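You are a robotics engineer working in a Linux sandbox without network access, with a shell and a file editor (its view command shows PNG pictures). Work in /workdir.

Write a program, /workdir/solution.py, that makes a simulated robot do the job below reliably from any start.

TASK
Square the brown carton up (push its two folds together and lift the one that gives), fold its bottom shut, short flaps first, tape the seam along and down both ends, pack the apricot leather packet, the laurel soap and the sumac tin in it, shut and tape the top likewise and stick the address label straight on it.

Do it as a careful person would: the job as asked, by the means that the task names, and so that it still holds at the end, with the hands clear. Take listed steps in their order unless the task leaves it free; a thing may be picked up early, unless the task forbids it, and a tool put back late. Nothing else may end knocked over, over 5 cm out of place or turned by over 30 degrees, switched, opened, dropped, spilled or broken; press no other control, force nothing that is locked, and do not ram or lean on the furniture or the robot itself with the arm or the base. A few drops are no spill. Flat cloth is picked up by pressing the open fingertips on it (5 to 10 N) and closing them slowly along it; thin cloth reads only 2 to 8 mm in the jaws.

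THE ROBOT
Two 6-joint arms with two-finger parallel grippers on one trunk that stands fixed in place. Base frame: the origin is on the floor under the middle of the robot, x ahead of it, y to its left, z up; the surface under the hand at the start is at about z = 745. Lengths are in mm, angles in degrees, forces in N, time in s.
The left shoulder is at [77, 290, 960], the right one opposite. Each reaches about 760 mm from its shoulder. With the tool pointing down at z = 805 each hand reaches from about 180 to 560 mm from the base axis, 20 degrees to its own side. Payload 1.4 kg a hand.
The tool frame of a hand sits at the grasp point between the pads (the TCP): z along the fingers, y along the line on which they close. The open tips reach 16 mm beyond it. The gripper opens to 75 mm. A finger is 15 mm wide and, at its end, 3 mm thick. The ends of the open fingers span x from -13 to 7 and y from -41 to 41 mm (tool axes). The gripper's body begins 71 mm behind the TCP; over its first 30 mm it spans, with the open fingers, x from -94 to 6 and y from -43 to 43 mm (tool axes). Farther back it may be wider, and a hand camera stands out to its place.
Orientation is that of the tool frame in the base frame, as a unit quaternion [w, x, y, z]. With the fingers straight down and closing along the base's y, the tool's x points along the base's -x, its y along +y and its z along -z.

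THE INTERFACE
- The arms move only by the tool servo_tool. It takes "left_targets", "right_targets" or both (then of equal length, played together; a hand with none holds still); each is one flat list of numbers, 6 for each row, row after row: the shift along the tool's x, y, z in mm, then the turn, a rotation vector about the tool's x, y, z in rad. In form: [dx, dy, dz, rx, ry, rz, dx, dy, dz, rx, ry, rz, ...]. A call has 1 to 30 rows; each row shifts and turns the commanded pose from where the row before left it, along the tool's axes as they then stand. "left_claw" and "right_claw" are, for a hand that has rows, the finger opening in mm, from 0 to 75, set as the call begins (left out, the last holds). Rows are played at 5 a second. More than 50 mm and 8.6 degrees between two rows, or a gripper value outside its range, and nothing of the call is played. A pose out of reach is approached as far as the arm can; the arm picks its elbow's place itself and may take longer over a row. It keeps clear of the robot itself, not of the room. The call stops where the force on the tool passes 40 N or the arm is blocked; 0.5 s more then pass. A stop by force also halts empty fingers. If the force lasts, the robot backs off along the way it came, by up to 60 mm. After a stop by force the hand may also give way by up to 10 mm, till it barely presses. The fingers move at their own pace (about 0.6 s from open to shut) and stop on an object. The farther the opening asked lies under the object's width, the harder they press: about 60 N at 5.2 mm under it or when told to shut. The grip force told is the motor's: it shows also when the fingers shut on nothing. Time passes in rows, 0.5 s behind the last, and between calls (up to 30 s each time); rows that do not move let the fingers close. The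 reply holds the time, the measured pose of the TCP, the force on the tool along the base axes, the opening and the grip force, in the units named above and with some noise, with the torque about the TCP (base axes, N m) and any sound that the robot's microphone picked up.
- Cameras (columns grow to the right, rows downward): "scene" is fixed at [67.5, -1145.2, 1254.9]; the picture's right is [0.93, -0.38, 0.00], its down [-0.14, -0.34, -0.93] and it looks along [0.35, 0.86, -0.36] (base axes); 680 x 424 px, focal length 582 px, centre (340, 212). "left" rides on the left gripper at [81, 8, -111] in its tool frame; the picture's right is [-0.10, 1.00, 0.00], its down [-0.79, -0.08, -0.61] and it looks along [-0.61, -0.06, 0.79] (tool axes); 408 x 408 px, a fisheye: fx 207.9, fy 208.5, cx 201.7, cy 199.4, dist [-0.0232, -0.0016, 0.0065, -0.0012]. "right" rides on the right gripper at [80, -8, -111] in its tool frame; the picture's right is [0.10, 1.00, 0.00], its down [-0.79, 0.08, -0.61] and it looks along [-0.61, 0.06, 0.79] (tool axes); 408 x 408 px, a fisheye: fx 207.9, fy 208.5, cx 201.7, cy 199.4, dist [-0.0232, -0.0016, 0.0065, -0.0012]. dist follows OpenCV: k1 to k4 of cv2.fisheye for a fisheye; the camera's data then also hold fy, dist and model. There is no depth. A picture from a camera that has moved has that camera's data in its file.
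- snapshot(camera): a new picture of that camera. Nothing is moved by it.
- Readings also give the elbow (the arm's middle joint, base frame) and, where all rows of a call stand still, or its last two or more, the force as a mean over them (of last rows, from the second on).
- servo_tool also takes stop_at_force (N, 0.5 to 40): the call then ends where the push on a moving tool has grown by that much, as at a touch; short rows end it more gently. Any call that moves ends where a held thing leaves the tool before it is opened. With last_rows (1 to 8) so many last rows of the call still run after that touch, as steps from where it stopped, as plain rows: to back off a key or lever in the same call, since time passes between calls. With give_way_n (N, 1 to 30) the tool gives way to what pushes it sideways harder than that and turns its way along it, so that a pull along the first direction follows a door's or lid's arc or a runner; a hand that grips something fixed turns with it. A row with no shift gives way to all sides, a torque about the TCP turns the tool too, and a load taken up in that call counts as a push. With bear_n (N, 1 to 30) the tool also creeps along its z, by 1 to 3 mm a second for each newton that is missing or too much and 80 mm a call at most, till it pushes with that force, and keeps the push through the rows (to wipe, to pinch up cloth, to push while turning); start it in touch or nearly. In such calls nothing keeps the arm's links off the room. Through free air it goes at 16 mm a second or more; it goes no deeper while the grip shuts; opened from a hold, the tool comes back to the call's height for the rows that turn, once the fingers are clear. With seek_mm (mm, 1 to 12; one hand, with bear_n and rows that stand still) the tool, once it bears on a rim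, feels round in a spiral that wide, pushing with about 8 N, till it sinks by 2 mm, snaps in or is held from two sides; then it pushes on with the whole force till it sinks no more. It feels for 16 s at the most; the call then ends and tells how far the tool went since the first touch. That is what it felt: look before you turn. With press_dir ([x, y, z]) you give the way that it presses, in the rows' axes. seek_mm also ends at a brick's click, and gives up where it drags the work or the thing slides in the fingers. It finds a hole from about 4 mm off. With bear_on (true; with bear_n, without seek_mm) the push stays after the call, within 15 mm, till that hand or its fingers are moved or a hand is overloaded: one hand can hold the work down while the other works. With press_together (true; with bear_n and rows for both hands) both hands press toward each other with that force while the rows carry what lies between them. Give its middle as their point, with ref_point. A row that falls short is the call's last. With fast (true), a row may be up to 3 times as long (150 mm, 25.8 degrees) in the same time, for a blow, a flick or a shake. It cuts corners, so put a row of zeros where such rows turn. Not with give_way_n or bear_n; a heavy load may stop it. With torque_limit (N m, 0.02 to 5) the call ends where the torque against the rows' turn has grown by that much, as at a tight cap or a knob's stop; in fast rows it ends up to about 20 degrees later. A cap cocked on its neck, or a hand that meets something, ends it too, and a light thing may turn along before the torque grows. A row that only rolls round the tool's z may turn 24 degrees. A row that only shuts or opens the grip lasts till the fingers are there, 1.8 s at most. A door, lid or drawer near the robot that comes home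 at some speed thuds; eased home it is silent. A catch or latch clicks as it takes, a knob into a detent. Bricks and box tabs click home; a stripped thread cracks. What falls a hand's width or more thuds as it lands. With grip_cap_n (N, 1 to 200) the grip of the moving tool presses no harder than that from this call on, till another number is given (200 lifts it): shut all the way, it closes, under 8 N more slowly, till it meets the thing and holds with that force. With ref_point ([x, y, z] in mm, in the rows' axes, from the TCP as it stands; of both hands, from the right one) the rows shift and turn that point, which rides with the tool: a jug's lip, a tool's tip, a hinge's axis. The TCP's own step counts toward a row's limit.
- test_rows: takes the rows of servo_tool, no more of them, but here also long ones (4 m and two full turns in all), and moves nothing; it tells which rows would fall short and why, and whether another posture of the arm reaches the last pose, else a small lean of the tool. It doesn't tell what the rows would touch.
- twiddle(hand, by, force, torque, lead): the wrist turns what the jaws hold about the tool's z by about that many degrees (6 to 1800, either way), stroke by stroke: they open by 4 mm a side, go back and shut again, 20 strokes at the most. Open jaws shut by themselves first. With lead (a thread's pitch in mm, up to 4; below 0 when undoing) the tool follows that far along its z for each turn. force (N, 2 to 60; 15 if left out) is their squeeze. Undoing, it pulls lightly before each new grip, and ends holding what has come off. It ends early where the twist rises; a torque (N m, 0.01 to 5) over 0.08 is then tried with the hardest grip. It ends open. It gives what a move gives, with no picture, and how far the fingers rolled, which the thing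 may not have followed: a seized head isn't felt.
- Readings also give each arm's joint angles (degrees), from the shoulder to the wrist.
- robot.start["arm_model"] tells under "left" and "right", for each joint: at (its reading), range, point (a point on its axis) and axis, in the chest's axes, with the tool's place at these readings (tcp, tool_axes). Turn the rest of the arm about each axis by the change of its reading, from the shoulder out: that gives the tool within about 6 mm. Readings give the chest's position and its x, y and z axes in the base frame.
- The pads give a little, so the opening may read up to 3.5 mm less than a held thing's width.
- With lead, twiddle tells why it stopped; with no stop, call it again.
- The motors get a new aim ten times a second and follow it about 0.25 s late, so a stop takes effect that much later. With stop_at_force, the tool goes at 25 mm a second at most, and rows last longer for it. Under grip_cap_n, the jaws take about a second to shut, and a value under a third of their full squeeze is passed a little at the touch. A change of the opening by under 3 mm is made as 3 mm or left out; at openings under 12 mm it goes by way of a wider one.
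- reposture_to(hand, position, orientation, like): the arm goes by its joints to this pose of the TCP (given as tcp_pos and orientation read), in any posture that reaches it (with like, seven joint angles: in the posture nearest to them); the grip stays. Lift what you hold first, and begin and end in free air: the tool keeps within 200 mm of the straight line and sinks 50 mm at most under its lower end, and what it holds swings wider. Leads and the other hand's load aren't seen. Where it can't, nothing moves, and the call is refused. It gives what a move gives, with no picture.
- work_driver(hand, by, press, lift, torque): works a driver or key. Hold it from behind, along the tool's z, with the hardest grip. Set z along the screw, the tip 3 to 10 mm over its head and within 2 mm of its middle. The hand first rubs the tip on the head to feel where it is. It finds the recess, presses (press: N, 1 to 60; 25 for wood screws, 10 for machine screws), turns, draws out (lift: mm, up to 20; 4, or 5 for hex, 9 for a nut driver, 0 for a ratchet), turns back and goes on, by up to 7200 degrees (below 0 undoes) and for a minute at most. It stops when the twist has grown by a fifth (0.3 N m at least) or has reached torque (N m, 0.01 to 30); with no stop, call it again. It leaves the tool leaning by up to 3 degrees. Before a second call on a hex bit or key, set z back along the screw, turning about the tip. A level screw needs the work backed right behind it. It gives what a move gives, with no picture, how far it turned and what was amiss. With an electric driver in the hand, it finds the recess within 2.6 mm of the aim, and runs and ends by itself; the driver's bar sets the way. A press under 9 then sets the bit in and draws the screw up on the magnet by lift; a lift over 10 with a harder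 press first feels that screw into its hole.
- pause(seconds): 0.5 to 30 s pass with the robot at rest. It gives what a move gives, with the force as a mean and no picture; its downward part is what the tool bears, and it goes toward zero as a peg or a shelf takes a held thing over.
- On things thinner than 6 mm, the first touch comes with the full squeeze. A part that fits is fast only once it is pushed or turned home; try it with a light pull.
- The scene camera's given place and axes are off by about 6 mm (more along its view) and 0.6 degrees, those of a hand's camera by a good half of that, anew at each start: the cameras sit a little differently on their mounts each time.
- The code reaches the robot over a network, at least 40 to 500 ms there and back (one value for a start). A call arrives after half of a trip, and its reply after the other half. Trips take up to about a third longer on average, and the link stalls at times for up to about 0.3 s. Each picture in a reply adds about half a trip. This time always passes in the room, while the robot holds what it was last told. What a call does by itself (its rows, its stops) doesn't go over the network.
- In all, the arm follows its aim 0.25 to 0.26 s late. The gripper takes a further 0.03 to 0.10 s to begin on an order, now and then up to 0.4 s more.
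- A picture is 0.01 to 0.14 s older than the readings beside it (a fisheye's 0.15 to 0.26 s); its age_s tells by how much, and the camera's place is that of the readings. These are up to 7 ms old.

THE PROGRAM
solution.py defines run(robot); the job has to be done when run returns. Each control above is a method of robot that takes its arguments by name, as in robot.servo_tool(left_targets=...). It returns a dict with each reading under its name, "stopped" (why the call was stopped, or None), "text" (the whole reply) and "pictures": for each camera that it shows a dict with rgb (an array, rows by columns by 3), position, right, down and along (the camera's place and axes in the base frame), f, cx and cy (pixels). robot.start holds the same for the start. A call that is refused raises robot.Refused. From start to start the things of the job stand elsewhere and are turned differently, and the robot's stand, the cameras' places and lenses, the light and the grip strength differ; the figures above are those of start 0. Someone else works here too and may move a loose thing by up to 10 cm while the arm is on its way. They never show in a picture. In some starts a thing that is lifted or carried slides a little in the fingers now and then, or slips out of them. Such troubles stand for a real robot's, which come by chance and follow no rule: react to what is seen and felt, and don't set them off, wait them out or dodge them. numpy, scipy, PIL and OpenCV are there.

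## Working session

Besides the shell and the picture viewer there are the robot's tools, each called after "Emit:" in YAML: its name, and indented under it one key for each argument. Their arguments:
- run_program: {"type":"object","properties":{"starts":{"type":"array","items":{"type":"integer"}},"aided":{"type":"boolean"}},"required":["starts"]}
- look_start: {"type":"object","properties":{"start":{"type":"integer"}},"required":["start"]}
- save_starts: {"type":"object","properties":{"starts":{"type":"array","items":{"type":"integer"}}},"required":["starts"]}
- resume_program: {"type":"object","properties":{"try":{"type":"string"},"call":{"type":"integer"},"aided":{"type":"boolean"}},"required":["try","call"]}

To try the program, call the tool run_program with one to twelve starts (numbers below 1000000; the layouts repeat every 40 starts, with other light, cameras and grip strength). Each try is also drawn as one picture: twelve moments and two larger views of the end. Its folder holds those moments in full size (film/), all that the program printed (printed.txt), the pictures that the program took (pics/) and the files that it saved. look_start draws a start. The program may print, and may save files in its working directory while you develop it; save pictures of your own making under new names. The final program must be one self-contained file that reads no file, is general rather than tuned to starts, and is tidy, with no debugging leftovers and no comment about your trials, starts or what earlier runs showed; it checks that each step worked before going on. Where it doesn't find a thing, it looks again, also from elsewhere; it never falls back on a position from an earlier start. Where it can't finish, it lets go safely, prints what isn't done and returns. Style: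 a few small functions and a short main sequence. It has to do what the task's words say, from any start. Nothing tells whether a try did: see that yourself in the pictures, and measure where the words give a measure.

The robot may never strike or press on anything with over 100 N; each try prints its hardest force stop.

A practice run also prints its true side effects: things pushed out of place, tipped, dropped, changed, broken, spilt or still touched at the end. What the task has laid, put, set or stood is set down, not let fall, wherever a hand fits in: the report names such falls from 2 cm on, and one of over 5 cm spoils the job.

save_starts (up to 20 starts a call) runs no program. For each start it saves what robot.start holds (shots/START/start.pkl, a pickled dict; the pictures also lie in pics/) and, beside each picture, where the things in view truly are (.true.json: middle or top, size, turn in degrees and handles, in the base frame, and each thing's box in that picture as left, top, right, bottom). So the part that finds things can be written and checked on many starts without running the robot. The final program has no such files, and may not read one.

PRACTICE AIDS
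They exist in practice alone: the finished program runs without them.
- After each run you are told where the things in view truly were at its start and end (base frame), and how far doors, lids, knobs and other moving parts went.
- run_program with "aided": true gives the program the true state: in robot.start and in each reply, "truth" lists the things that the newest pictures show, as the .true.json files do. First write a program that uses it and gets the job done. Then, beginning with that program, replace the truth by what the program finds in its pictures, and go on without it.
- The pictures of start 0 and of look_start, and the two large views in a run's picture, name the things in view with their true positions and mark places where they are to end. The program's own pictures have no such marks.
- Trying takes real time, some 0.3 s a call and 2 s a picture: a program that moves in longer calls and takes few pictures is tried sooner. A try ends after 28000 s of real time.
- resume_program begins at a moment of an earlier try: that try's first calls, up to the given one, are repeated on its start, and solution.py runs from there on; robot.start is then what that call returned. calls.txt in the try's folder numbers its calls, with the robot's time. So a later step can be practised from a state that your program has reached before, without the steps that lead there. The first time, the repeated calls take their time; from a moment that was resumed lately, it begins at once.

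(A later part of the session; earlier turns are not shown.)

```bash
cd /workdir; cat src/a_core.py
```

```text
"""Erects a flat carton, tapes its bottom, packs it, tapes its top and labels it."""
import itertools
import re

import cv2
import numpy as np
from scipy.optimize import least_squares
from scipy.spatial.transform import Rotation

SIDES = ("left", "right")
TABLE = 745.0
UP = np.array([0.0, 0.0, 1.0])
DOWN = np.diag([-1.0, 1.0, -1.0])
REST = [0, 9, 99, 72, 90, 0]


class Trouble(Exception):
    """A step did not work and could not be put right."""


# ---------------------------------------------------------------- geometry

def unit(v):
    v = np.asarray(v, float)
    return v / np.linalg.norm(v)


def turn(axis, degrees):
    return cv2.Rodrigues(unit(axis) * np.radians(degrees))[0]


def rx(degrees):
    return turn([1, 0, 0], degrees)


def ry(degrees):
    return turn([0, 1, 0], degrees)


def rz(degrees):
    return turn([0, 0, 1], degrees)


def pose(p=(0, 0, 0), R=np.eye(3)):
    T = np.eye(4)
    T[:3, :3], T[:3, 3] = R, p
    return T


def inv(T):
    return pose(-T[:3, :3].T @ T[:3, 3], T[:3, :3].T)


def at(T, points):
    return np.asarray(points, float) @ T[:3, :3].T + T[:3, 3]


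def shifted(T, by):
    return pose(T[:3, 3] + by, T[:3, :3])


def rotvec(R):
    return Rotation.from_matrix(R).as_rotvec()


def nudged(T, x):
    """T turned by x[:3] (degrees) and shifted by x[3:], both in its own axes."""
    return T @ pose(x[3:6], cv2.Rodrigues(np.radians(x[:3]))[0])


def blend(A, B, s):
    spin = cv2.Rodrigues(s * rotvec(A[:3, :3].T @ B[:3, :3]))[0]
    return pose(A[:3, 3] + s * (B[:3, 3] - A[:3, 3]), A[:3, :3] @ spin)


def gap(A, B):
    """Distance (mm) and angle (degrees) between two poses."""
    return np.linalg.norm(A[:3, 3] - B[:3, 3]), np.degrees(np.linalg.norm(rotvec(A[:3, :3].T @ B[:3, :3])))


def axes(z, x):
    """The rotation with this z axis, and its x axis as near to x as can be."""
    z = unit(z)
    x = unit(np.asarray(x, float) - z * np.dot(z, x))
    return np.column_stack([x, np.cross(z, x), z])


def heading(v):
    return np.degrees(np.arctan2(v[1], v[0]))


def wrap(degrees, period=360):
    return (degrees + period / 2) % period - period / 2


def block(T, *size):
    """An obstacle: the pose of its middle and its half sizes."""
    return T, np.array(size) / 2


def hand(bearing, tilt, roll=0):
    """A hand that points down, is rolled, and is then tilted to point toward the bearing."""
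    return rz(bearing) @ ry(-tilt) @ rz(roll) @ DOWN


def tip(p, R, x=-1.0, y=0.0):
    """The pose of a hand whose fingertips are at p."""
    return pose(np.asarray(p, float) - R @ [x, y, 16], R)


def back(T, distance):
    return T @ pose([0, 0, -distance])


def other(side):
    return SIDES[side == "left"]


# ---------------------------------------------------------------- arms

class Arm:
    """Kinematics of one arm, with the difference between its motors and its links."""

    JOINTS = [0, 1, 3, 4, 5, 6]
    FLEX = np.array([0, 0.055, 0.055, 0.27, 0.44, 0])  # degrees per N m
    PLAY = np.array([0, 0, 0, 0.09, 0.08, 0])
    LAG = np.array([0.12, 0.04, 0.02, 0.02, 0.04, 0.05])  # of the links behind the motors
    GIVE = np.degrees(1 / np.array([80, 80, 80, 10, 10, 10]))  # of the motors, in degrees per N m
    DRAG = np.array([0.12, 0.4, 0.25, 0.25, 0.25, 0.18])  # by how many degrees friction holds each joint back
    FINGER = [(-1, 0, 10, 6), (-6, 1, -4, 10), (-10, 2, -22, 13), (-30, 3, -24, 11), (-15, 8, -46, 18),
              (-50, 4, -46, 15)]

    def __init__(self, start, side):
        model = start["arm_model"][side]
        self.side = side
        self.zero, self.range, self.point, self.axis = (
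            np.array(model[key], float)[self.JOINTS] for key in ("at", "range", "point", "axis"))
        self.axis /= np.linalg.norm(self.axis, axis=1, keepdims=True)
        self.twist = np.zeros((6, 4, 4))
        self.twist[:, :3, :3] = np.cross(np.eye(3), self.axis[:, None])
        self.twist[:, :3, 3] = np.cross(self.point, self.axis)
        self.tool = pose(model["tcp"], axes(model["tool_axes"][2], model["tool_axes"][0]))
        self.chest = pose(start["chest position"], axes(start["chest axes"][2], start["chest axes"][0]))
        self.offset = np.zeros(6)
        self.mount = np.zeros(6)
        self.rise = 0.0
        self.tint = np.zeros(3)
        self.carry()
        self.reread(start)

    def carry(self, weight=0.0, centre=(0, 0, 0), contact=(0, 0, 0), load=()):
        """Tells what the hand holds: its weight, and in the tool's axes its centre, pushing point and spheres."""
        self.weight, self.centre, self.contact, self.load = weight, centre, contact, list(load)

    def chain(self, q):
        """The tool's pose, and a point and the direction of every joint's axis; q may hold many postures."""
        angles = np.radians(q - self.zero)[..., None, None]
        links = np.eye(4) + np.sin(angles) * self.twist + (1 - np.cos(angles)) * (self.twist @ self.twist)
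        frames = [self.chest @ links[..., 0, :, :]]
        for i in range(1, 6):
            frames.append(frames[-1] @ links[..., i, :, :])
        frames = np.stack(frames, -3)
        points = (frames[..., :3, :3] @ self.point[..., None])[..., 0] + frames[..., :3, 3]
        return frames[..., 5, :, :] @ self.tool, points, (frames[..., :3, :3] @ self.axis[..., None])[..., 0]

    def balls(self, q):
        """Centres and radii of spheres that cover the hand, what it holds and the arm."""
        F, p, dirs = self.chain(np.atleast_2d(q))
        hand = [(81, 8 if self.side == "left" else -8, -111, 23), (35, 0, -118, 10)]
        hand += [(-44, 0, z, 32) for z in (-100, -130, -166)]
        hand += [(x, y, -72, 24) for x in (-18, -45, -73) for y in (-21, 21)]
        hand += [(x, k * (self.width / 2 + y), z, r) for k in (-1, 1) for x, y, z, r in self.FINGER]
        hand = np.array(hand + self.load)
        centres = [hand[:, :3] @ F[:, :3, :3].transpose(0, 2, 1) + F[:, None, :3, 3], p[:, 4:5] + 10 * dirs[:, 4:5],
                   np.linspace(p[:, 3], p[:, 2], 7, axis=1), np.linspace(p[:, 2], p[:, 1], 6, axis=1)[:, :4]]
        return np.concatenate(centres, 1), np.r_[hand[:, 3], 36, 38, [35] * 6, [43] * 4]

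    def fk(self, q):
        return self.chain(q)[0]

    def limits(self):
        return (self.range + self.offset[:, None] + [2.5, -2.5]).T

    def ik(self, T, q):
        """Joint angles for the pose, starting from q, and by how much they miss it."""
        low, high = self.limits()
        for _ in range(40):
            F, points, dirs = self.chain(q)
            miss = np.r_[T[:3, 3] - F[:3, 3], 200 * cv2.Rodrigues(T[:3, :3] @ F[:3, :3].T)[0].ravel()]
            if np.linalg.norm(miss) < 0.1:
                break
            J = np.vstack([np.cross(dirs, F[:3, 3] - points).T, 200 * dirs.T])
            step = np.degrees(np.linalg.solve(J.T @ J + 20 * np.eye(6), J.T @ miss))
            q, before = np.clip(q + step * min(1, 25 / np.abs(step).max()), low, high), q
            if np.abs(q - before).max() < 0.003:
                break
        return q, np.linalg.norm(miss)

    def sag(self, q):
        """How far the links bend under their own weight, in degrees at each joint."""
        F, p, dirs = self.chain(q)
        centres = np.array([(p[1] + p[2]) / 2, (p[2] + p[3]) / 2, p[4], p[5], at(F, [-44, 0, -100])])
        weights = np.outer([1.5, 1.0, 0.45, 0.4, 0.6], -9.81e-3 * UP)
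        torque = np.array([np.cross(centres[max(j - 1, 0):] - p[j], weights[max(j - 1, 0):]).sum(0) @ dirs[j]
                           for j in range(6)])
        return self.FLEX * torque + self.PLAY * np.tanh(torque / 0.08)

    def read(self, reply):
        w, x, y, z = reply[self.side + "_orientation"]
        self.told = pose(reply[self.side + "_tcp_pos"] + self.rise * UP, Rotation.from_quat([x, y, z, w]).as_matrix())
        self.motors = np.array(reply[self.side + "_joint angles"], float)[self.JOINTS]
        self.force = np.array(reply.get(self.side + "_mean force", reply[self.side + "_wrist_force"]), float)
        self.width = reply[self.side + "_grip_width"]

    def reread(self, reply):
        """Takes the measured pose as the commanded one, as the robot does after a stop."""
        self.read(reply)
        self.sent, self.aim, self.push, self.sense = self.told, self.motors, np.zeros(3), np.zeros(6)
        self.rebase()

    def lift(self, by):
        """Raises the frame in which true poses are told."""
        self.rise += by
        self.chest, self.told, self.sent = (shifted(T, by * UP) for T in (self.chest, self.told, self.sent))
        self.rebase()

    def rebase(self):
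        self.q = self.links() + self.offset
        self.goal = self.true()

    def strain(self):
        """The torque that each motor gives beyond the arm's own weight and friction."""
        return (self.aim - self.motors - self.sense * self.DRAG) / self.GIVE

    def links(self):
        return self.motors + self.sag(self.motors) - self.FLEX * self.strain() - self.LAG * self.sense

    def true(self):
        """Where the tool really is."""
        return self.fk(self.links() + self.offset) @ inv(self.fk(self.motors)) @ self.told

    def felt(self):
        """The force that the hand exerts, from how far its motors lag."""
        F, points, dirs = self.chain(self.links() + self.offset)
        torque = self.strain() - np.cross(dirs, at(F, self.centre) - points) @ (self.weight * UP) / 1000
        trust = self.GIVE / self.DRAG
        levers = np.cross(dirs, at(F, self.contact) - points) / 1000
        return np.linalg.lstsq(levers * trust[:, None], torque * trust, rcond=None)[0]

    def bearing(self, p):
        """The direction in which a place lies from this arm's shoulder."""
        return heading(np.asarray(p)[:2] - self.point[0, :2])

    def aim_for(self, row):
        """The motors' aim for a row: the links' angles, the tool's push and the way each joint is turning."""
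        q, push, sense = np.split(row, [6, 9])
        F, points, dirs = self.chain(q)
        torque = sum(np.cross(dirs, at(F, point) - points) @ force / 1000
                     for point, force in ((self.contact, push), (self.centre, self.weight * UP)))
        return q - self.offset - self.sag(q) + torque * (self.GIVE + self.FLEX) + sense * (self.DRAG + self.LAG)

    def order(self, row):
        return self.fk(self.aim_for(row))

    def row(self):
        return np.r_[self.q, self.push, self.sense]


class Robot:
    """Moves the hands through true poses."""

    def __init__(self, robot):
        self.robot = robot
        self.arm = {side: Arm(robot.start, side) for side in SIDES}
        self.reply = robot.start
        self.known = {}
        self.room = {"table": [block(pose([600, 0, TABLE - 100]), 1000, 2000, 200)],
                     "trunk": [block(pose([0, 0, 785]), 330, 1000, 200)]}

    def spaces(self, points, without=()):
        """The distance of each point from the nearest thing in the room."""
        T, half = map(np.array, zip(*[b for name, parts in self.room.items() if name not in without for b in parts]))
        out = np.abs((points.reshape(-1, 3) - T[:, None, :3, 3]) @ T[:, :3, :3]) - half[:, None]
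        apart = np.linalg.norm(np.maximum(out, 0), axis=-1) + np.minimum(out.max(-1), 0)
        return apart.min(0).reshape(points.shape[:-1])

    def apart(self, side, q):
        """For each posture, the least room between this arm and the other."""
        (centres, radii), arm = self.arm[side].balls(q), self.arm[other(side)]
        others, widths = arm.balls(arm.q)
        return (np.linalg.norm(centres[:, :, None] - others[0], axis=-1) - radii[:, None] - widths).min((1, 2)) - 10

    def clearance(self, side, q, without=()):
        """For each posture, the least room between this arm and the things or the other arm."""
        centres, radii = self.arm[side].balls(q)
        room = (self.spaces(centres, without) - radii).min(1)
        return room if other(side) in without else np.minimum(room, self.apart(side, q))

    def ease(self, side, poses, without=()):
        """How well the hand gets through the poses: its least room in mm, less where joints near their limits."""
        arm = self.arm[side]
        try:
            rows = [self.posture(side, poses[0])]
        except Trouble:
            return -999
        for T in poses[1:]:
            q, miss = arm.ik(T, rows[-1])
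            if miss > 3:
                return -999
            rows.append(q)
        low, high = arm.limits()
        return min(self.clearance(side, np.array(rows), without).min(), 3 * np.minimum(rows - low, high - rows).min())

    def choose(self, side, ways, without=(), enough=20, least=0):
        """The first of the ways (lists of poses) that has room enough, else the one with the most."""
        best = (least, None)
        for way in ways:
            best = max(best, (self.ease(side, way, without), way), key=lambda pair: pair[0])
            if best[0] >= enough:
                break
        if best[1] is None:
            raise Trouble(f"the {side} hand has no room to work")
        return best[1]

    def route(self, side, end, margin=22):
        """Postures that lead the arm to the end posture, clear of everything."""
        arm, rng = self.arm[side], np.random.default_rng(0)
        s = np.linspace(0, 1, 41)
        ends = self.clearance(side, np.array([arm.q, end])) - 1
        need = np.minimum(margin, np.minimum(ends[0] + 60 * s, ends[1] + 60 * (1 - s)))
        waves = np.sin(np.outer(s, [1, 2, 3]) * np.pi)
        best, bends, (low, high) = (np.inf, None, None), np.zeros((3, 6)), arm.limits()
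        for n in range(1500):
            trial = bends + min(n, 1) * rng.normal(0, rng.choice([2, 6, 16]), (3, 6)) / [[1], [2], [3]]
            way = np.clip(np.linspace(arm.q, end, 41) + waves @ trial, low + 4 * waves[:, :1], high - 4 * waves[:, :1])
            lack = np.maximum(need - self.clearance(side, way), 0)
            cost = lack.sum() + 0.3 * np.linalg.norm(np.diff(way, axis=0), axis=1).sum()
            if cost < best[0]:
                best, bends = (cost, lack.max(), way), trial
            if best[1] < 1 or best[1] < 5 and n > 200:
                break
        if best[1] > margin / 2:
            raise Trouble(f"the {side} hand finds no free way to {arm.fk(end)[:3, 3].round()}")
        count = int(np.abs(np.diff(best[2], axis=0)).max() * 40 / 7) + 2
        return [np.array([np.interp(t, s, joint) for joint in best[2].T]) for t in np.linspace(0, 1, count)[1:]]

    def go(self, side, to, claw=None, hold=0):
        """Brings one hand through free air to a pose or a posture."""
        if claw is not None and abs(claw - self.arm[side].width) > 3:
            self.grip(side, claw, 3)
        way = self.route(side, self.posture(side, to) if np.ndim(to) == 2 else np.array(to, float))
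        if not self.play({side: way + way[-1:] * hold}, {}):
            raise Trouble(f"the {side} hand was stopped on its way")

    def meet(self, left, right, claws=(None, None)):
        """Brings both hands to their poses, one after the other; the right one makes way first if it has to."""
        if self.apart("left", self.posture("left", left))[0] < 30:
            self.go("right", REST)
        self.go("left", left, claws[0])
        self.go("right", right, claws[1])

    def move(self, left=None, right=None, speed=150, spin=38, hold=0, **options):
        """Moves along straight lines through the poses; tells whether it got to the end."""
        ways = {s: w if isinstance(w, list) else [w] for s, w in zip(SIDES, (left, right)) if w is not None}
        now = {s: self.arm[s].goal for s in ways}
        rows = {s: [] for s in ways}
        for i in range(max(map(len, ways.values()))):
            to = {s: w[min(i, len(w) - 1)] for s, w in ways.items()}
            n = int(np.ceil(max(5 * max(np.divide(gap(now[s], to[s]), (speed, spin))) for s in ways) - 0.01)) or 1
            for s in ways:
                rows[s] += [blend(now[s], to[s], (k + 1) / n) for k in range(n)]
            now = to
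        return self.play({s: self.solve(s, r + r[-1:] * hold) for s, r in rows.items()}, options)

    def solve(self, side, poses):
        arm, rows = self.arm[side], []
        q = arm.q
        for T in poses:
            q, miss = arm.ik(T, q)
            if miss > 12:
                raise Trouble(f"the {side} hand cannot reach {T[:3, 3].round()}")
            rows.append(q)
        return rows

    def swing(self, left=None, right=None, hold=0, **options):
        """Moves through free air by the joints, to poses or to joint angles."""
        ends = {s: self.posture(s, w) if np.ndim(w) == 2 else np.array(w, float)
                for s, w in zip(SIDES, (left, right)) if w is not None}
        n = int(max(np.abs(q - self.arm[s].q).max() for s, q in ends.items()) / 8) + 1
        return self.play({s: list(np.linspace(self.arm[s].q, q, n + 1)[1:]) + [q] * hold for s, q in ends.items()},
                         options)

    def posture(self, side, T):
        arm = self.arm[side]
        for seed in (arm.q, *([20, 10, 90, 50, 90, roll] for roll in (0.0, 90.0, -90.0))):
            q, miss = arm.ik(T, np.array(seed))
            if miss < 3:
                return q
        raise Trouble(f"the {side} hand cannot reach {T[:3, 3].round()}")

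    def play(self, rows, options):
        """Sends rows of joint angles, split into steps and calls that the servo accepts."""
        steps = {s: [] for s in rows}
        last = {s: (self.arm[s].row(), self.arm[s].sent) for s in rows}
        for s, angles in rows.items():
            arm = self.arm[s]
            pushes = np.linspace(arm.push, options.pop(s + "_push", arm.push), len(angles) + 1)
            senses = [arm.sense]
            for step in np.diff([arm.q, *angles], axis=0):
                senses.append(np.clip(senses[-1] + step / 0.12, -1, 1))
            rows[s] = np.hstack([angles, pushes[1:], senses[1:]])
        for row in zip(*rows.values()):
            ends = {s: (r, self.arm[s].order(r)) for s, r in zip(rows, row)}
            n = int(max(max(np.divide(gap(last[s][1], ends[s][1]), (46, 8))) for s in rows)) + 1
            for s in rows:
                between = np.linspace(last[s][0], ends[s][0], n + 1)[1:-1]
                steps[s] += [(r, self.arm[s].order(r)) for r in between] + [ends[s]]
            last = ends
        count = len(next(iter(steps.values())))
        return all(self.send({s: steps[s][first:first + 30] for s in rows}, options) for first in range(0, count, 30))

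    def send(self, steps, options):
        call = dict(options)
        for side, part in steps.items():
            poses = [self.arm[side].sent] + [T for _, T in part]
            call[side + "_targets"] = [float(v) for A, B in zip(poses, poses[1:]) for D in [inv(A) @ B]
                                       for v in (*D[:3, 3], *rotvec(D[:3, :3]))]
        self.reply = reply = self.robot.servo_tool(**call)
        short = re.findall(r"(\w+) hand out of reach[^\n]*?\(row (\d+):[^\n]*?short by ([\d.]+) mm", reply["text"])
        for side, arm in self.arm.items():
            arm.read(reply)
            if reply["stopped"]:
                arm.reread(reply)
            elif side in steps:
                k = int(short[0][1]) - 1 if short else len(steps[side]) - 1
                before = steps[side][k - 1] if k else (arm.row(), arm.sent)
                row, T = steps[side][k]
                lost = sum(float(mm) for hand, _, mm in short if hand == side) / (gap(before[1], T)[0] + 1e-6)
                row, arm.sent = row + min(lost, 1) * (before[0] - row), blend(T, before[1], min(lost, 1))
                arm.q, arm.push, arm.sense = np.split(row, [6, 9])
                arm.goal, arm.aim = arm.fk(arm.q), arm.aim_for(row)
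        return not (reply["stopped"] or short)

    def grip(self, side, width, rows=4, **options):
        self.move(**{side: self.arm[side].goal, side + "_claw": float(width)}, hold=rows - 1, **options)
        return self.arm[side].width

    def settle(self, side, T, within=1.5):
        """Moves to the pose in free air and makes up for the joints' friction."""
        arm = self.arm[side]
        self.move(**{side: T})
        for _ in range(2):
            off, tilt = gap(arm.true(), T)
            if off > within or tilt > 1:
                self.move(**{side: arm.goal @ inv(arm.true()) @ T})

    def look(self, name):
        picture = self.robot.snapshot(camera=name)["pictures"][name]
        return View(picture, self.arm.get(name), self.arm.values())


# ---------------------------------------------------------------- cameras

class View:
    """A picture with its camera; a hand's camera follows the arm's calibration."""

    def __init__(self, picture, arm, arms):
        self.rgb = np.ascontiguousarray(picture["rgb"])
        self.f = np.array([picture["f"], picture.get("fy", picture["f"])])
        self.c = np.array([picture["cx"], picture["cy"]])
        self.k = np.r_[picture["dist"][::-1], 1] if picture.get("model") == "fisheye" else None
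        self.T = pose(picture["position"], axes(picture["along"], picture["right"]))
        self.arm, self.balls = arm, [a.balls(a.links() + a.offset) for a in arms if a is not arm]
        if arm:
            self.q, self.opening = arm.links(), arm.width
            self.on_tool = inv(arm.fk(arm.motors)) @ shifted(self.T, arm.rise * UP)
            self.place()

    def place(self):
        self.hand = self.arm.fk(self.q + self.arm.offset)
        self.T = nudged(self.hand @ self.on_tool, self.arm.mount)

    def pixels(self, points):
        X = (np.asarray(points, float) - self.T[:3, 3]) @ self.T[:3, :3]
        if self.k is None:
            return X[..., :2] / np.maximum(X[..., 2:], 1e-3) * self.f + self.c
        r = np.linalg.norm(X[..., :2], axis=-1, keepdims=True) + 1e-9
        angle = np.minimum(np.arctan2(r, X[..., 2:]), 1.5)
        return X[..., :2] / r * angle * np.polyval(self.k, angle ** 2) * self.f + self.c

    def bearings(self, uv):
        """Unit rays in the camera's own axes."""
        m = (np.asarray(uv, float) - self.c) / self.f
        r = np.linalg.norm(m, axis=-1, keepdims=True) + 1e-9
        angle = np.arctan(r) if self.k is None else r
        for _ in range(0 if self.k is None else 5):
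            angle = r / np.polyval(self.k, angle ** 2)
        return np.concatenate([m / r * np.sin(angle), np.cos(angle)], -1)

    def on_level(self, uv, z):
        ray = self.bearings(uv) @ self.T[:3, :3].T
        return self.T[:3, 3] + ray * (z - self.T[2, 3]) / np.minimum(ray[..., 2:], -1e-3)

    def clear(self):
        """1 where the picture shows the room rather than the hand or the lens's rim."""
        mask = np.ones(self.rgb.shape[:2], np.uint8)
        for centres, radii in self.balls:
            far = np.linalg.norm(centres[0] - self.T[:3, 3], axis=1)
            for uv, r in zip(self.pixels(centres[0]), 1.1 * self.f[0] * radii / far):
                cv2.circle(mask, np.clip(uv, -999, 1999).astype(int).tolist(), int(r) + 1, 0, -1)
        if self.arm:
            rows, cols = np.indices(mask.shape)
            mask[np.hypot(cols - self.c[0], rows - self.c[1]) > 212] = 0
            y = self.opening / 2
            parts = [[(x, s * w, z) for x, z, thick in ((9, 18, 6), (-15, 18, 6), (10, -66, 34), (-96, -66, 30))
                      for w in (y - 3, y + thick)] for s in (-1, 1)]
            parts.append([(x, w, z) for x in (12, -96) for w in (-48, 48) for z in (-60, -100)])
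            parts.append([(x, w, z) for x in (-6, -80) for w in (-34, 34) for z in (-90, -200)])
            for corners in map(np.array, parts):
                cloud = np.linspace(corners[:, None], corners[None], 5).reshape(-1, 3)
                cv2.fillConvexPoly(mask, cv2.convexHull(self.pixels(at(self.hand, cloud)).astype(np.int32)), 0)
        return mask


# ---------------------------------------------------------------- calibration

def matched_rays(views):
    """Features seen in two views: the views' indices and the ray in each."""
    sift, found = cv2.SIFT_create(contrastThreshold=0.012, enable_precise_upscale=True), []
    for view in views:
        mask = cv2.erode(view.clear(), np.ones((9, 9), np.uint8))
        keys, d = sift.detectAndCompute(cv2.cvtColor(view.rgb, cv2.COLOR_RGB2GRAY), mask)
        small = np.array([key.size < 9 for key in keys])
        found.append((view.bearings([key.pt for key in keys])[small], np.sqrt(d / d.sum(1, keepdims=True))[small]))
    out = []
    for i, (a, da) in enumerate(found):
        for j, (b, db) in enumerate(found[:i]):
            dist = np.sqrt(np.maximum(2 - 2 * da @ db.T, 0))
            k, two = dist.argmin(1), np.partition(dist, 1, axis=1)[:, :2]
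            normal = np.cross(unit(views[j].T[:3, 3] - views[i].T[:3, 3]), a @ views[i].T[:3, :3].T)
            good = (two[:, 0] < 0.75 * two[:, 1]) & (dist.argmin(0)[k] == np.arange(len(k)))
            good &= np.abs((normal * (b[k] @ views[j].T[:3, :3].T)).sum(1)) < 0.25
            out += [(i, j, a[m], b[k[m]]) for m in np.flatnonzero(good)]
    return [np.array(column) for column in zip(*out)]


def calibrate(arms, views):
    """Fits the joints' offsets and the cameras' mounts so that the views agree with each other."""
    i, j, a, b = matched_rays(views)
    spread = np.tile([0.6, 0.3, 0.4, 1.5, 1.5, 4, 0.3, 0.3, 0.3, 3, 3, 6], 2)

    def misfit(x):
        for arm, values in zip(arms, (x * spread).reshape(2, 2, 6)):
            arm.offset, arm.mount = values
        for view in views:
            view.place()
        T = np.array([view.T for view in views])
        ra, rb = np.einsum("nij,nj->ni", T[i, :3, :3], a), np.einsum("nij,nj->ni", T[j, :3, :3], b)
        na, nb = (np.cross(T[j, :3, 3] - T[i, :3, 3], r) for r in (ra, rb))
        return 208 * (na * rb).sum(1) / np.sqrt((na ** 2).sum(1) + (nb ** 2).sum(1))

    x = np.zeros(24)
    for scale in (12, 6, 3, 2, 1, 1, 0.6, 0.6, 0.6):
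        r = misfit(x)
        J = np.column_stack([(misfit(x + 1e-3 * e) - r) / 1e-3 for e in np.eye(24)])
        step = np.zeros(24)
        for _ in range(6):
            w = 1 / (1 + ((r + J @ step) / scale) ** 2) / (3 * scale) ** 2
            step = -np.linalg.solve(J.T * w @ J + np.eye(24), J.T * w @ r + x)
        x += step
    agreeing = np.count_nonzero(np.abs(misfit(x)) < 1)
    for arm in arms:
        arm.rebase()
    return agreeing
```

```bash
cd /workdir; cat src/c_vision.py src/d_survey.py src/e_carton.py
```

```text
# ---------------------------------------------------------------- finding things

def shades(view):
    """Redness, yellowness and brightness of each pixel, against the table's."""
    logs = np.log(cv2.GaussianBlur(view.rgb, (0, 0), 0.6).astype(np.float32) + 8)
    return (logs @ [[1, 0, 1 / 3], [-1, 1, 1 / 3], [0, -1, 1 / 3]] - view.arm.tint).astype(np.float32)


def plan_view(views, z, xs, ys):
    """The shades of the level z as seen from above: at each place the median of the five steepest views."""
    grid = np.dstack([*np.meshgrid(xs, ys, indexing="ij"), np.full((len(xs), len(ys)), z)])
    layers, slants = [], []
    for view in views:
        uv, ray = view.pixels(grid).astype(np.float32), view.T[:3, 3] - grid
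        seen = cv2.remap(view.clear(), uv, None, cv2.INTER_NEAREST) > 0
        layers.append(np.where(seen[..., None], cv2.remap(shades(view), uv, None, cv2.INTER_LINEAR), np.inf))
        slants.append(np.where(seen, np.hypot(ray[..., 0], ray[..., 1]) / ray[..., 2], np.inf))
    layers = np.sort(np.take_along_axis(np.array(layers), np.argsort(slants, axis=0)[:5, ..., None], 0), axis=0)
    middle = np.isfinite(layers).sum(0, keepdims=True) // 2
    return np.nan_to_num(np.take_along_axis(layers, middle, 0)[0], posinf=-1)


def colours(plan):
    """How well each place of a plan view fits each colour, from 0 to 1."""
    red, yellow, light = np.moveaxis(plan, -1, 0)

    def every(*excess):
        return np.clip(0.5 + 5 * np.min(excess, axis=0), 0, 1)

    return {"red": every(red - 0.35, 0.1 - yellow), "green": every(-0.18 - red, yellow + 0.1),
            "orange": every(red - 0.05, yellow - 0.2), "white": every(light - 0.4, -0.15 - yellow),
            "black": every(-0.1 - red, -0.2 - yellow, 0.05 - light, light + 0.99),
            "wood": every(red + 0.12, yellow + 0.18),
            "card": every(light / 2 - 1.5 * red + 0.04, 0.55 - light, red + 0.2, 0.2 - np.abs(yellow))}


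def spot(views, z, patches, yaws, near=(480, 0), reach=(330, 680)):
    """Where a pattern of patches (colour, weight, x, y, length, width) fits the level z best, and how well."""
    xs, ys = (np.arange(c - r, c + r, 4.0) for c, r in zip(near, reach))
    maps = colours(plan_view(views, z, xs, ys))
    size = int(max(np.hypot(abs(x) + a / 2, abs(y) + (b or a) / 2) for _, _, x, y, a, b in patches) / 4) + 1
    cells = 4.0 * (np.indices((2 * size + 1,) * 2).transpose(1, 2, 0) - size)
    best = (-1, None)
    for yaw in yaws:
        score = 0
        for colour, weight, x, y, a, b in patches:
            off = np.abs(cells @ rz(yaw)[:2, :2] - [x, y])
            inside = (off <= [a / 2, b / 2]).all(-1) if b else np.linalg.norm(off, axis=-1) <= a / 2
            score += weight * cv2.filter2D(maps[colour], -1, inside / inside.sum(), borderType=cv2.BORDER_CONSTANT)
        i, j = np.unravel_index(score.argmax(), score.shape)
        if score[i, j] > best[0]:
            best = score[i, j], pose([xs[i], ys[j], TABLE], rz(yaw))
    return best


def outline(parts):
    """Points along the edges of blocks and of discs (which have two sizes only), and the edges' directions."""
    points, ways = [], []
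    for T, half in parts:
        if len(half) == 2:
            turns = np.linspace(0, 2 * np.pi, int(half[0] * 0.6) + 8, endpoint=False)
            way = np.column_stack([-np.sin(turns), np.cos(turns), 0 * turns])
            local = np.column_stack([half[0] * np.cos(turns), half[0] * np.sin(turns), half[1] + 0 * turns])
        else:
            rows = [(np.roll([s, b, c], k) * half, np.eye(3)[k]) for k in range(3)
                    for s in np.linspace(-1, 1, int(half[k] / 7) + 2)[1:-1]
                    for b in ((-1, 1) if half[k - 2] > 2 else (1,)) for c in ((-1, 1) if half[k - 1] > 2 else (1,))]
            local, way = map(np.array, zip(*rows))
        points.append(at(T, local))
        ways.append(way @ T[:3, :3].T)
    return np.vstack(points), np.vstack(ways)


def visible(view, points, parts):
    """Which points the view shows, with the parts in the way."""
    uv = np.clip(view.pixels(points).round().astype(int), 0, np.array(view.rgb.shape[1::-1]) - 1)
    seen = cv2.erode(view.clear(), np.ones((7, 7), np.uint8), borderValue=0)[uv[:, 1], uv[:, 0]] > 0
    for T, half in parts:
        half = np.maximum(np.r_[[0.75 * half[0]] * 2, half[1]] if len(half) == 2 else half - 0.7, 0.01)
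        eye, ends = at(inv(T), view.T[:3, 3]), at(inv(T), points)
        hits = np.sort((np.array([-half, half])[:, None] - eye) / (ends - eye + 1e-9), axis=0)
        seen &= ~((hits[0].max(1) < hits[1].min(1)) & (hits[0].max(1) < 0.995))
    return seen


def edge_profiles(view, parts, points, ways, spread):
    """For each seen point: the edge strength across its edge, and how the model's numbers move it along that."""
    seen = visible(view, points[0], parts)
    uv = view.pixels(points[:, seen])
    along = view.pixels(points[0, seen] + ways[seen]) - uv[0]
    along /= np.linalg.norm(along, axis=1, keepdims=True) + 1e-9
    across = along[:, ::-1] * [1, -1]
    moves = ((uv[1:] - uv[0]) * across).sum(-1).T * 10
    step = np.maximum(np.linalg.norm(moves * spread, axis=1) / 7, 0.4)[:, None]
    if not seen.any():
        return np.zeros((0, 41)), moves
    line = uv[0, :, None] + (step * np.arange(-21, 22))[..., None] * across[:, None]
    logs = np.log(view.rgb.astype(np.float32) + 25)
    cut = sum(cv2.remap(logs, (line + k * along[:, None]).astype(np.float32), None, cv2.INTER_LINEAR)
              for k in (-2, -1, 0, 1, 2)) / 5
    change = cut[:, 2:] - cut[:, :-2]
    strength = np.linalg.norm(change - 0.5 * change.mean(-1, keepdims=True), axis=-1)
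    return strength / (strength.max(1, keepdims=True) + 0.025), moves / step


def fit(views, model, spread):
    """The numbers, from zero within about their spread, that lay the model on the pictures' edges, and how well."""
    rng, spread = np.random.default_rng(0), np.array(spread, float)
    x = np.zeros(len(spread))
    for scale in (1, 0.5, 0.22, 0.1, 0.04):
        parts = model(x)
        points = np.array([outline(model(x + d))[0] for d in np.vstack([0 * x, 0.1 * np.eye(len(x))])])
        ways = outline(parts)[1]
        profiles, moves = map(np.vstack, zip(*[edge_profiles(v, parts, points, ways, scale * spread) for v in views]))
        if len(profiles) < 8:
            return x, 0.0
        pick = rng.permutation(len(profiles))[:900]
        profiles, moves, rows = profiles[pick], moves[pick], np.arange(len(pick))
        mean, cover = 0 * x, np.diag((1.3 * scale * spread) ** 2)
        for _ in range(10):
            tries = rng.multivariate_normal(mean, cover, 500)
            where = np.clip(20 + tries @ moves.T, 0, 39.99)
            cell, part = where.astype(int), where % 1
            score = (profiles[rows, cell] * (1 - part) + profiles[rows, cell + 1] * part).mean(1)
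            best = np.argsort(0.004 * (((x + tries) / spread) ** 2).sum(1) - score)[:40]
            mean, cover = tries[best].mean(0), 0.8 * np.cov(tries[best].T) + 0.2 * cover
        x = x + mean
    return x, score[best].mean()


def moved(T, x):
    """T shifted by x[0], x[1] and x[3] along its axes and turned by x[2] about its z."""
    return T @ pose([x[0], x[1], x[3]], rz(x[2]))


def locate(views, T, parts, spread=(8, 8, 5, 3)):
    """Refines the pose of a rigid thing that stands level."""
    x, quality = fit(views, lambda x: [(moved(T, x) @ P, half) for P, half in parts], spread)
    return moved(T, x), quality


def lying(x, y, top, *size):
    """A block or a disc (diameter, height) with its top at this height."""
    return block(pose([x, y, top - size[-1] / 2]), *size)


# Each thing has its origin on the table: the level and pattern to spot it by, the turns to try, and its parts.
THINGS = {
    "carton": (8, [("card", 2.6, 75, 0, 370, 262), ("card", -1.6, 75, 0, 430, 322)], range(-135, -44, 4),
               [lying(75, 0, 11, 370, 262, 0), *[lying(40, v, 11, 0, 70, 0) for v in (-95, 95)]]),
    "soap": (37, [("green", 1.5, 0, 0, 58, 46), ("green", -0.5, 0, 0, 80, 70)], range(0, 180, 10),
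             [lying(0, 0, 37, 58, 46, 32)]),
    "tin": (31, [("red", 1.5, 0, 0, 54, 0), ("red", -1.2, 0, 0, 90, 0), ("white", 0.7, 0, 0, 20, 0),
                 ("white", -0.7, 0, 0, 90, 0)], [0], [lying(0, 0, 31, 54, 26)]),
    "packet": (25, [("orange", 1.8, 0, 0, 110, 50), ("orange", -1.5, 0, 0, 140, 80), ("white", 0.6, 0, 0, 44, 22),
                    ("white", -0.6, 0, 0, 140, 80)], range(0, 180, 6), [lying(0, 0, 25, 110, 50, 20)]),
    "label": (80, [("white", 1, 0, 0, 62, 100), ("white", -0.6, 0, 0, 110, 150), ("black", 0.7, 0, 37, 120, 110)],
              range(0, 360, 6), [lying(0, 0, 80, 62, 100, 0), lying(0, 37, 79.5, 120, 110, 75)]),
    "gun": (50, [("red", 0.7, 0, 0, 70, 0), ("orange", 0.6, 0, 0, 104, 0), ("red", 0.5, -122, -27.5, 125, 24)],
            range(0, 360, 5), [lying(0, 0, 59, 72, 2), lying(0, 0, 59, 104, 50), lying(103, -59, 60, 23, 50),
                               lying(-123, -27.5, 49, 125, 22, 34)]),
    "stand": (15, [("white", 1, 25, 0, 50, 340), ("white", -1, -25, 0, 50, 340)], range(-36, 37, 6), []),
}


def find(views, name, **where):
    """Where a thing is, and how sure the colours and the edges are of it."""
    z, patches, yaws, parts = THINGS[name]
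    score, T = spot(views, TABLE + z, patches, yaws, **where)
    T, quality = locate(views, T, parts)
    return T, score, quality


def learn_tint(arm, views):
    plan = plan_view([v for v in views if v.arm is arm], TABLE, np.arange(260, 620, 10), np.arange(-300, 400, 10))
    arm.tint = arm.tint + np.median(plan.reshape(-1, 3), axis=0)


# ---------------------------------------------------------------- looking

ITEMS = ("packet", "soap", "tin")
SURVEY = [[0, 9, 99, 72, 90, 0], [2, 33, 68, 78, 90, 80], [10, 23, 91, 58, 125, 32], [5, 0, 112, 26, 135, 80],
          [20, -3, 117, 14, 105, 11], [-8, 12, 104, 44, 90, -20], [38, 22, 88, 58, 97, 38], [36, 14, 96, 52, 80, -55],
          [25, 8, 98, 42, 50, -80], [10, 22, 84, 73, 90, -95], [14, 3, 119, 46, 52, -12], [30, 30, 72, 66, 112, -20]]


def note(bot, name, T):
    """Remembers where a thing lies and keeps the arms off it."""
    bot.known[name] = T
    parts = [block(P, *(2 * half[[0, 0, 1]] if len(half) == 2 else 2 * half)) for P, half in THINGS[name][3]]
    if name == "gun":
        parts.append(block(pose([65, -25, 34], rz(-40)), 100, 40, 52))
    bot.room[name] = [(T @ P, half) for P, half in parts]


def peek(bot, side, target, distance=270, rolls=(0, 40, -40, 80, -80)):
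    """Takes a picture of a place from as steeply above as the hand can get."""
    def ways():
        for far, tilt, roll in itertools.product((1, 1.25, 1.5), (0, 15, 30, 45), rolls):
            R = hand(bot.arm[side].bearing(target), tilt, roll)
            yield [pose(target - R @ (far * distance * unit([-0.26, 0, 0.96]) + [81, 0, -111]), R)]

    bot.go(side, bot.choose(side, ways(), enough=30, least=15)[0], hold=2)
    return bot.look(side)


def look_round(bot, target, sides=SIDES, distance=330):
    """Takes two pictures of a place with each hand."""
    views = []
    for side in sides:
        if other(side) in sides and bot.apart(side, bot.arm[side].q)[0] < 120:
            bot.go(other(side), REST)
        views += [peek(bot, side, target, distance, rolls) for rolls in ((70, 50), (-70, -50))]
    return views


def survey(bot):
    """Looks over the table from many postures, calibrates the arms on these views and finds the things."""
    views = []
    for k in range(len(SURVEY)):
        bot.swing(left=SURVEY[k - 4], right=SURVEY[k], hold=2)
        views += [bot.look(side) for side in SIDES]
    if calibrate(list(bot.arm.values()), views) < 300:
        raise Trouble("the cameras' pictures do not agree")
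    for arm in bot.arm.values():
        learn_tint(arm, views)
    found = {name: find(views, name)[0] for name in ("carton", "gun", "label", *ITEMS)}
    level = np.median([T[2, 3] for T in found.values()])
    for arm in bot.arm.values():
        arm.lift(TABLE - level)
    for view in views:
        view.place()
    for name, T in found.items():
        note(bot, name, pose([*T[:2, 3], TABLE], T[:3, :3]))
    survey_room(bot, views)


def survey_room(bot, views):
    """Notes the trays, the stand with the instructions and the wall beside the table."""
    bot.room["trays"] = [block(bot.known["gun"] @ pose([-21, 37, 6]), 340, 250, 12),
                         block(bot.known["label"] @ pose([0, -42, 6]), 180, 300, 12)]
    stand = spot(views, TABLE + 15, *THINGS["stand"][1:3], near=(690, 0), reach=(170, 450))[1]
    bot.room["stand"] = [block(stand @ pose([0, 0, 0], ry(12)) @ pose([70, 0, 150]), 160, 440, 330)]
    ys = np.arange(300, 900, 4.0)
    wood = colours(plan_view(views, TABLE, np.arange(280, 700, 8.0), ys))["wood"].mean(0)
    bot.room["wall"] = [block(pose([400, ys[np.cumsum(wood - 0.3).argmax()] + 145, 1000]), 1600, 200, 1200)]


# ---------------------------------------------------------------- the carton's shape

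# The carton's frame lies in its middle: x along the long walls, z toward the end that is worked on.
WALLS = ("far", "near", "left", "right")
BOARD = 3.6
FINGERS = np.array([(x, k * y, z) for z in np.linspace(16, -58, 16) for k in (-1, 1)
                    for thick in [np.interp(z, [-58, -30, -10, 16], [22, 15, 5, 3])]
                    for x, y in ((5, 0), (z - 22, 0), (5, thick), (z - 22, min(thick, 6)), (max(z - 22, -25), thick))])


def wall(B, name, corner=90.0):
    """A frame in the middle of a wall's inner face, with y outward; corner is the angle between the walls."""
    half = B @ pose(R=rz(180 * (name in ("near", "right"))))
    if name in ("left", "right"):
        return half @ pose(rz(corner) @ [75, 0, 0])
    return half @ pose([110, 0, 0], rz(corner - 180))


def flap(B, name, angle, corner=90.0, end=1):
    """A frame on a flap's outer face at its hinge, with y outward and z along the flap; 90 degrees is shut."""
    hinge = 55.5 if name in ("left", "right") else 52
    return wall(B, name, corner) @ pose(R=ry(90 - 90 * end)) @ pose([0, 0, hinge], rx(angle)) @ pose([0, BOARD, 0])


def panels(B, upper, lower, corner=90.0):
    """The four walls and the eight flaps, at these angles, as blocks."""
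    sizes = (150, 150, 220, 220)
    parts = [block(wall(B, name, corner) @ pose([0, BOARD / 2, 0]), size + 4, BOARD, 111 if size > 200 else 104)
             for name, size in zip(WALLS, sizes)]
    return parts + [block(flap(B, name, angle, corner, end) @ pose([0, -BOARD / 2, 37.5]), size - 6, BOARD, 75)
                    for end, angles in ((1, upper), (-1, lower)) for name, size, angle in zip(WALLS, sizes, angles)]


def tube(C, corner):
    """The frame of a carton that lies on its front wall, whose frame is C."""
    return C @ pose([0, 0, BOARD], rx(90)) @ pose(rz(corner) @ [75, 0, 0])


def touching(F, R, radius, along=0.0, finger=0, opening=0.0):
    """The pose in which one finger (or both, when shut) rests on the flap F with its tip this far from the hinge."""
    points = (FINGERS[finger * FINGERS[:, 1] >= 0] - [-1, 0, 16]) @ (F[:3, :3].T @ R).T
    return tip(at(F, [along, -points[points[:, 2] + radius < 77, 1].min(), radius]), R, y=finger * opening / 2)
```

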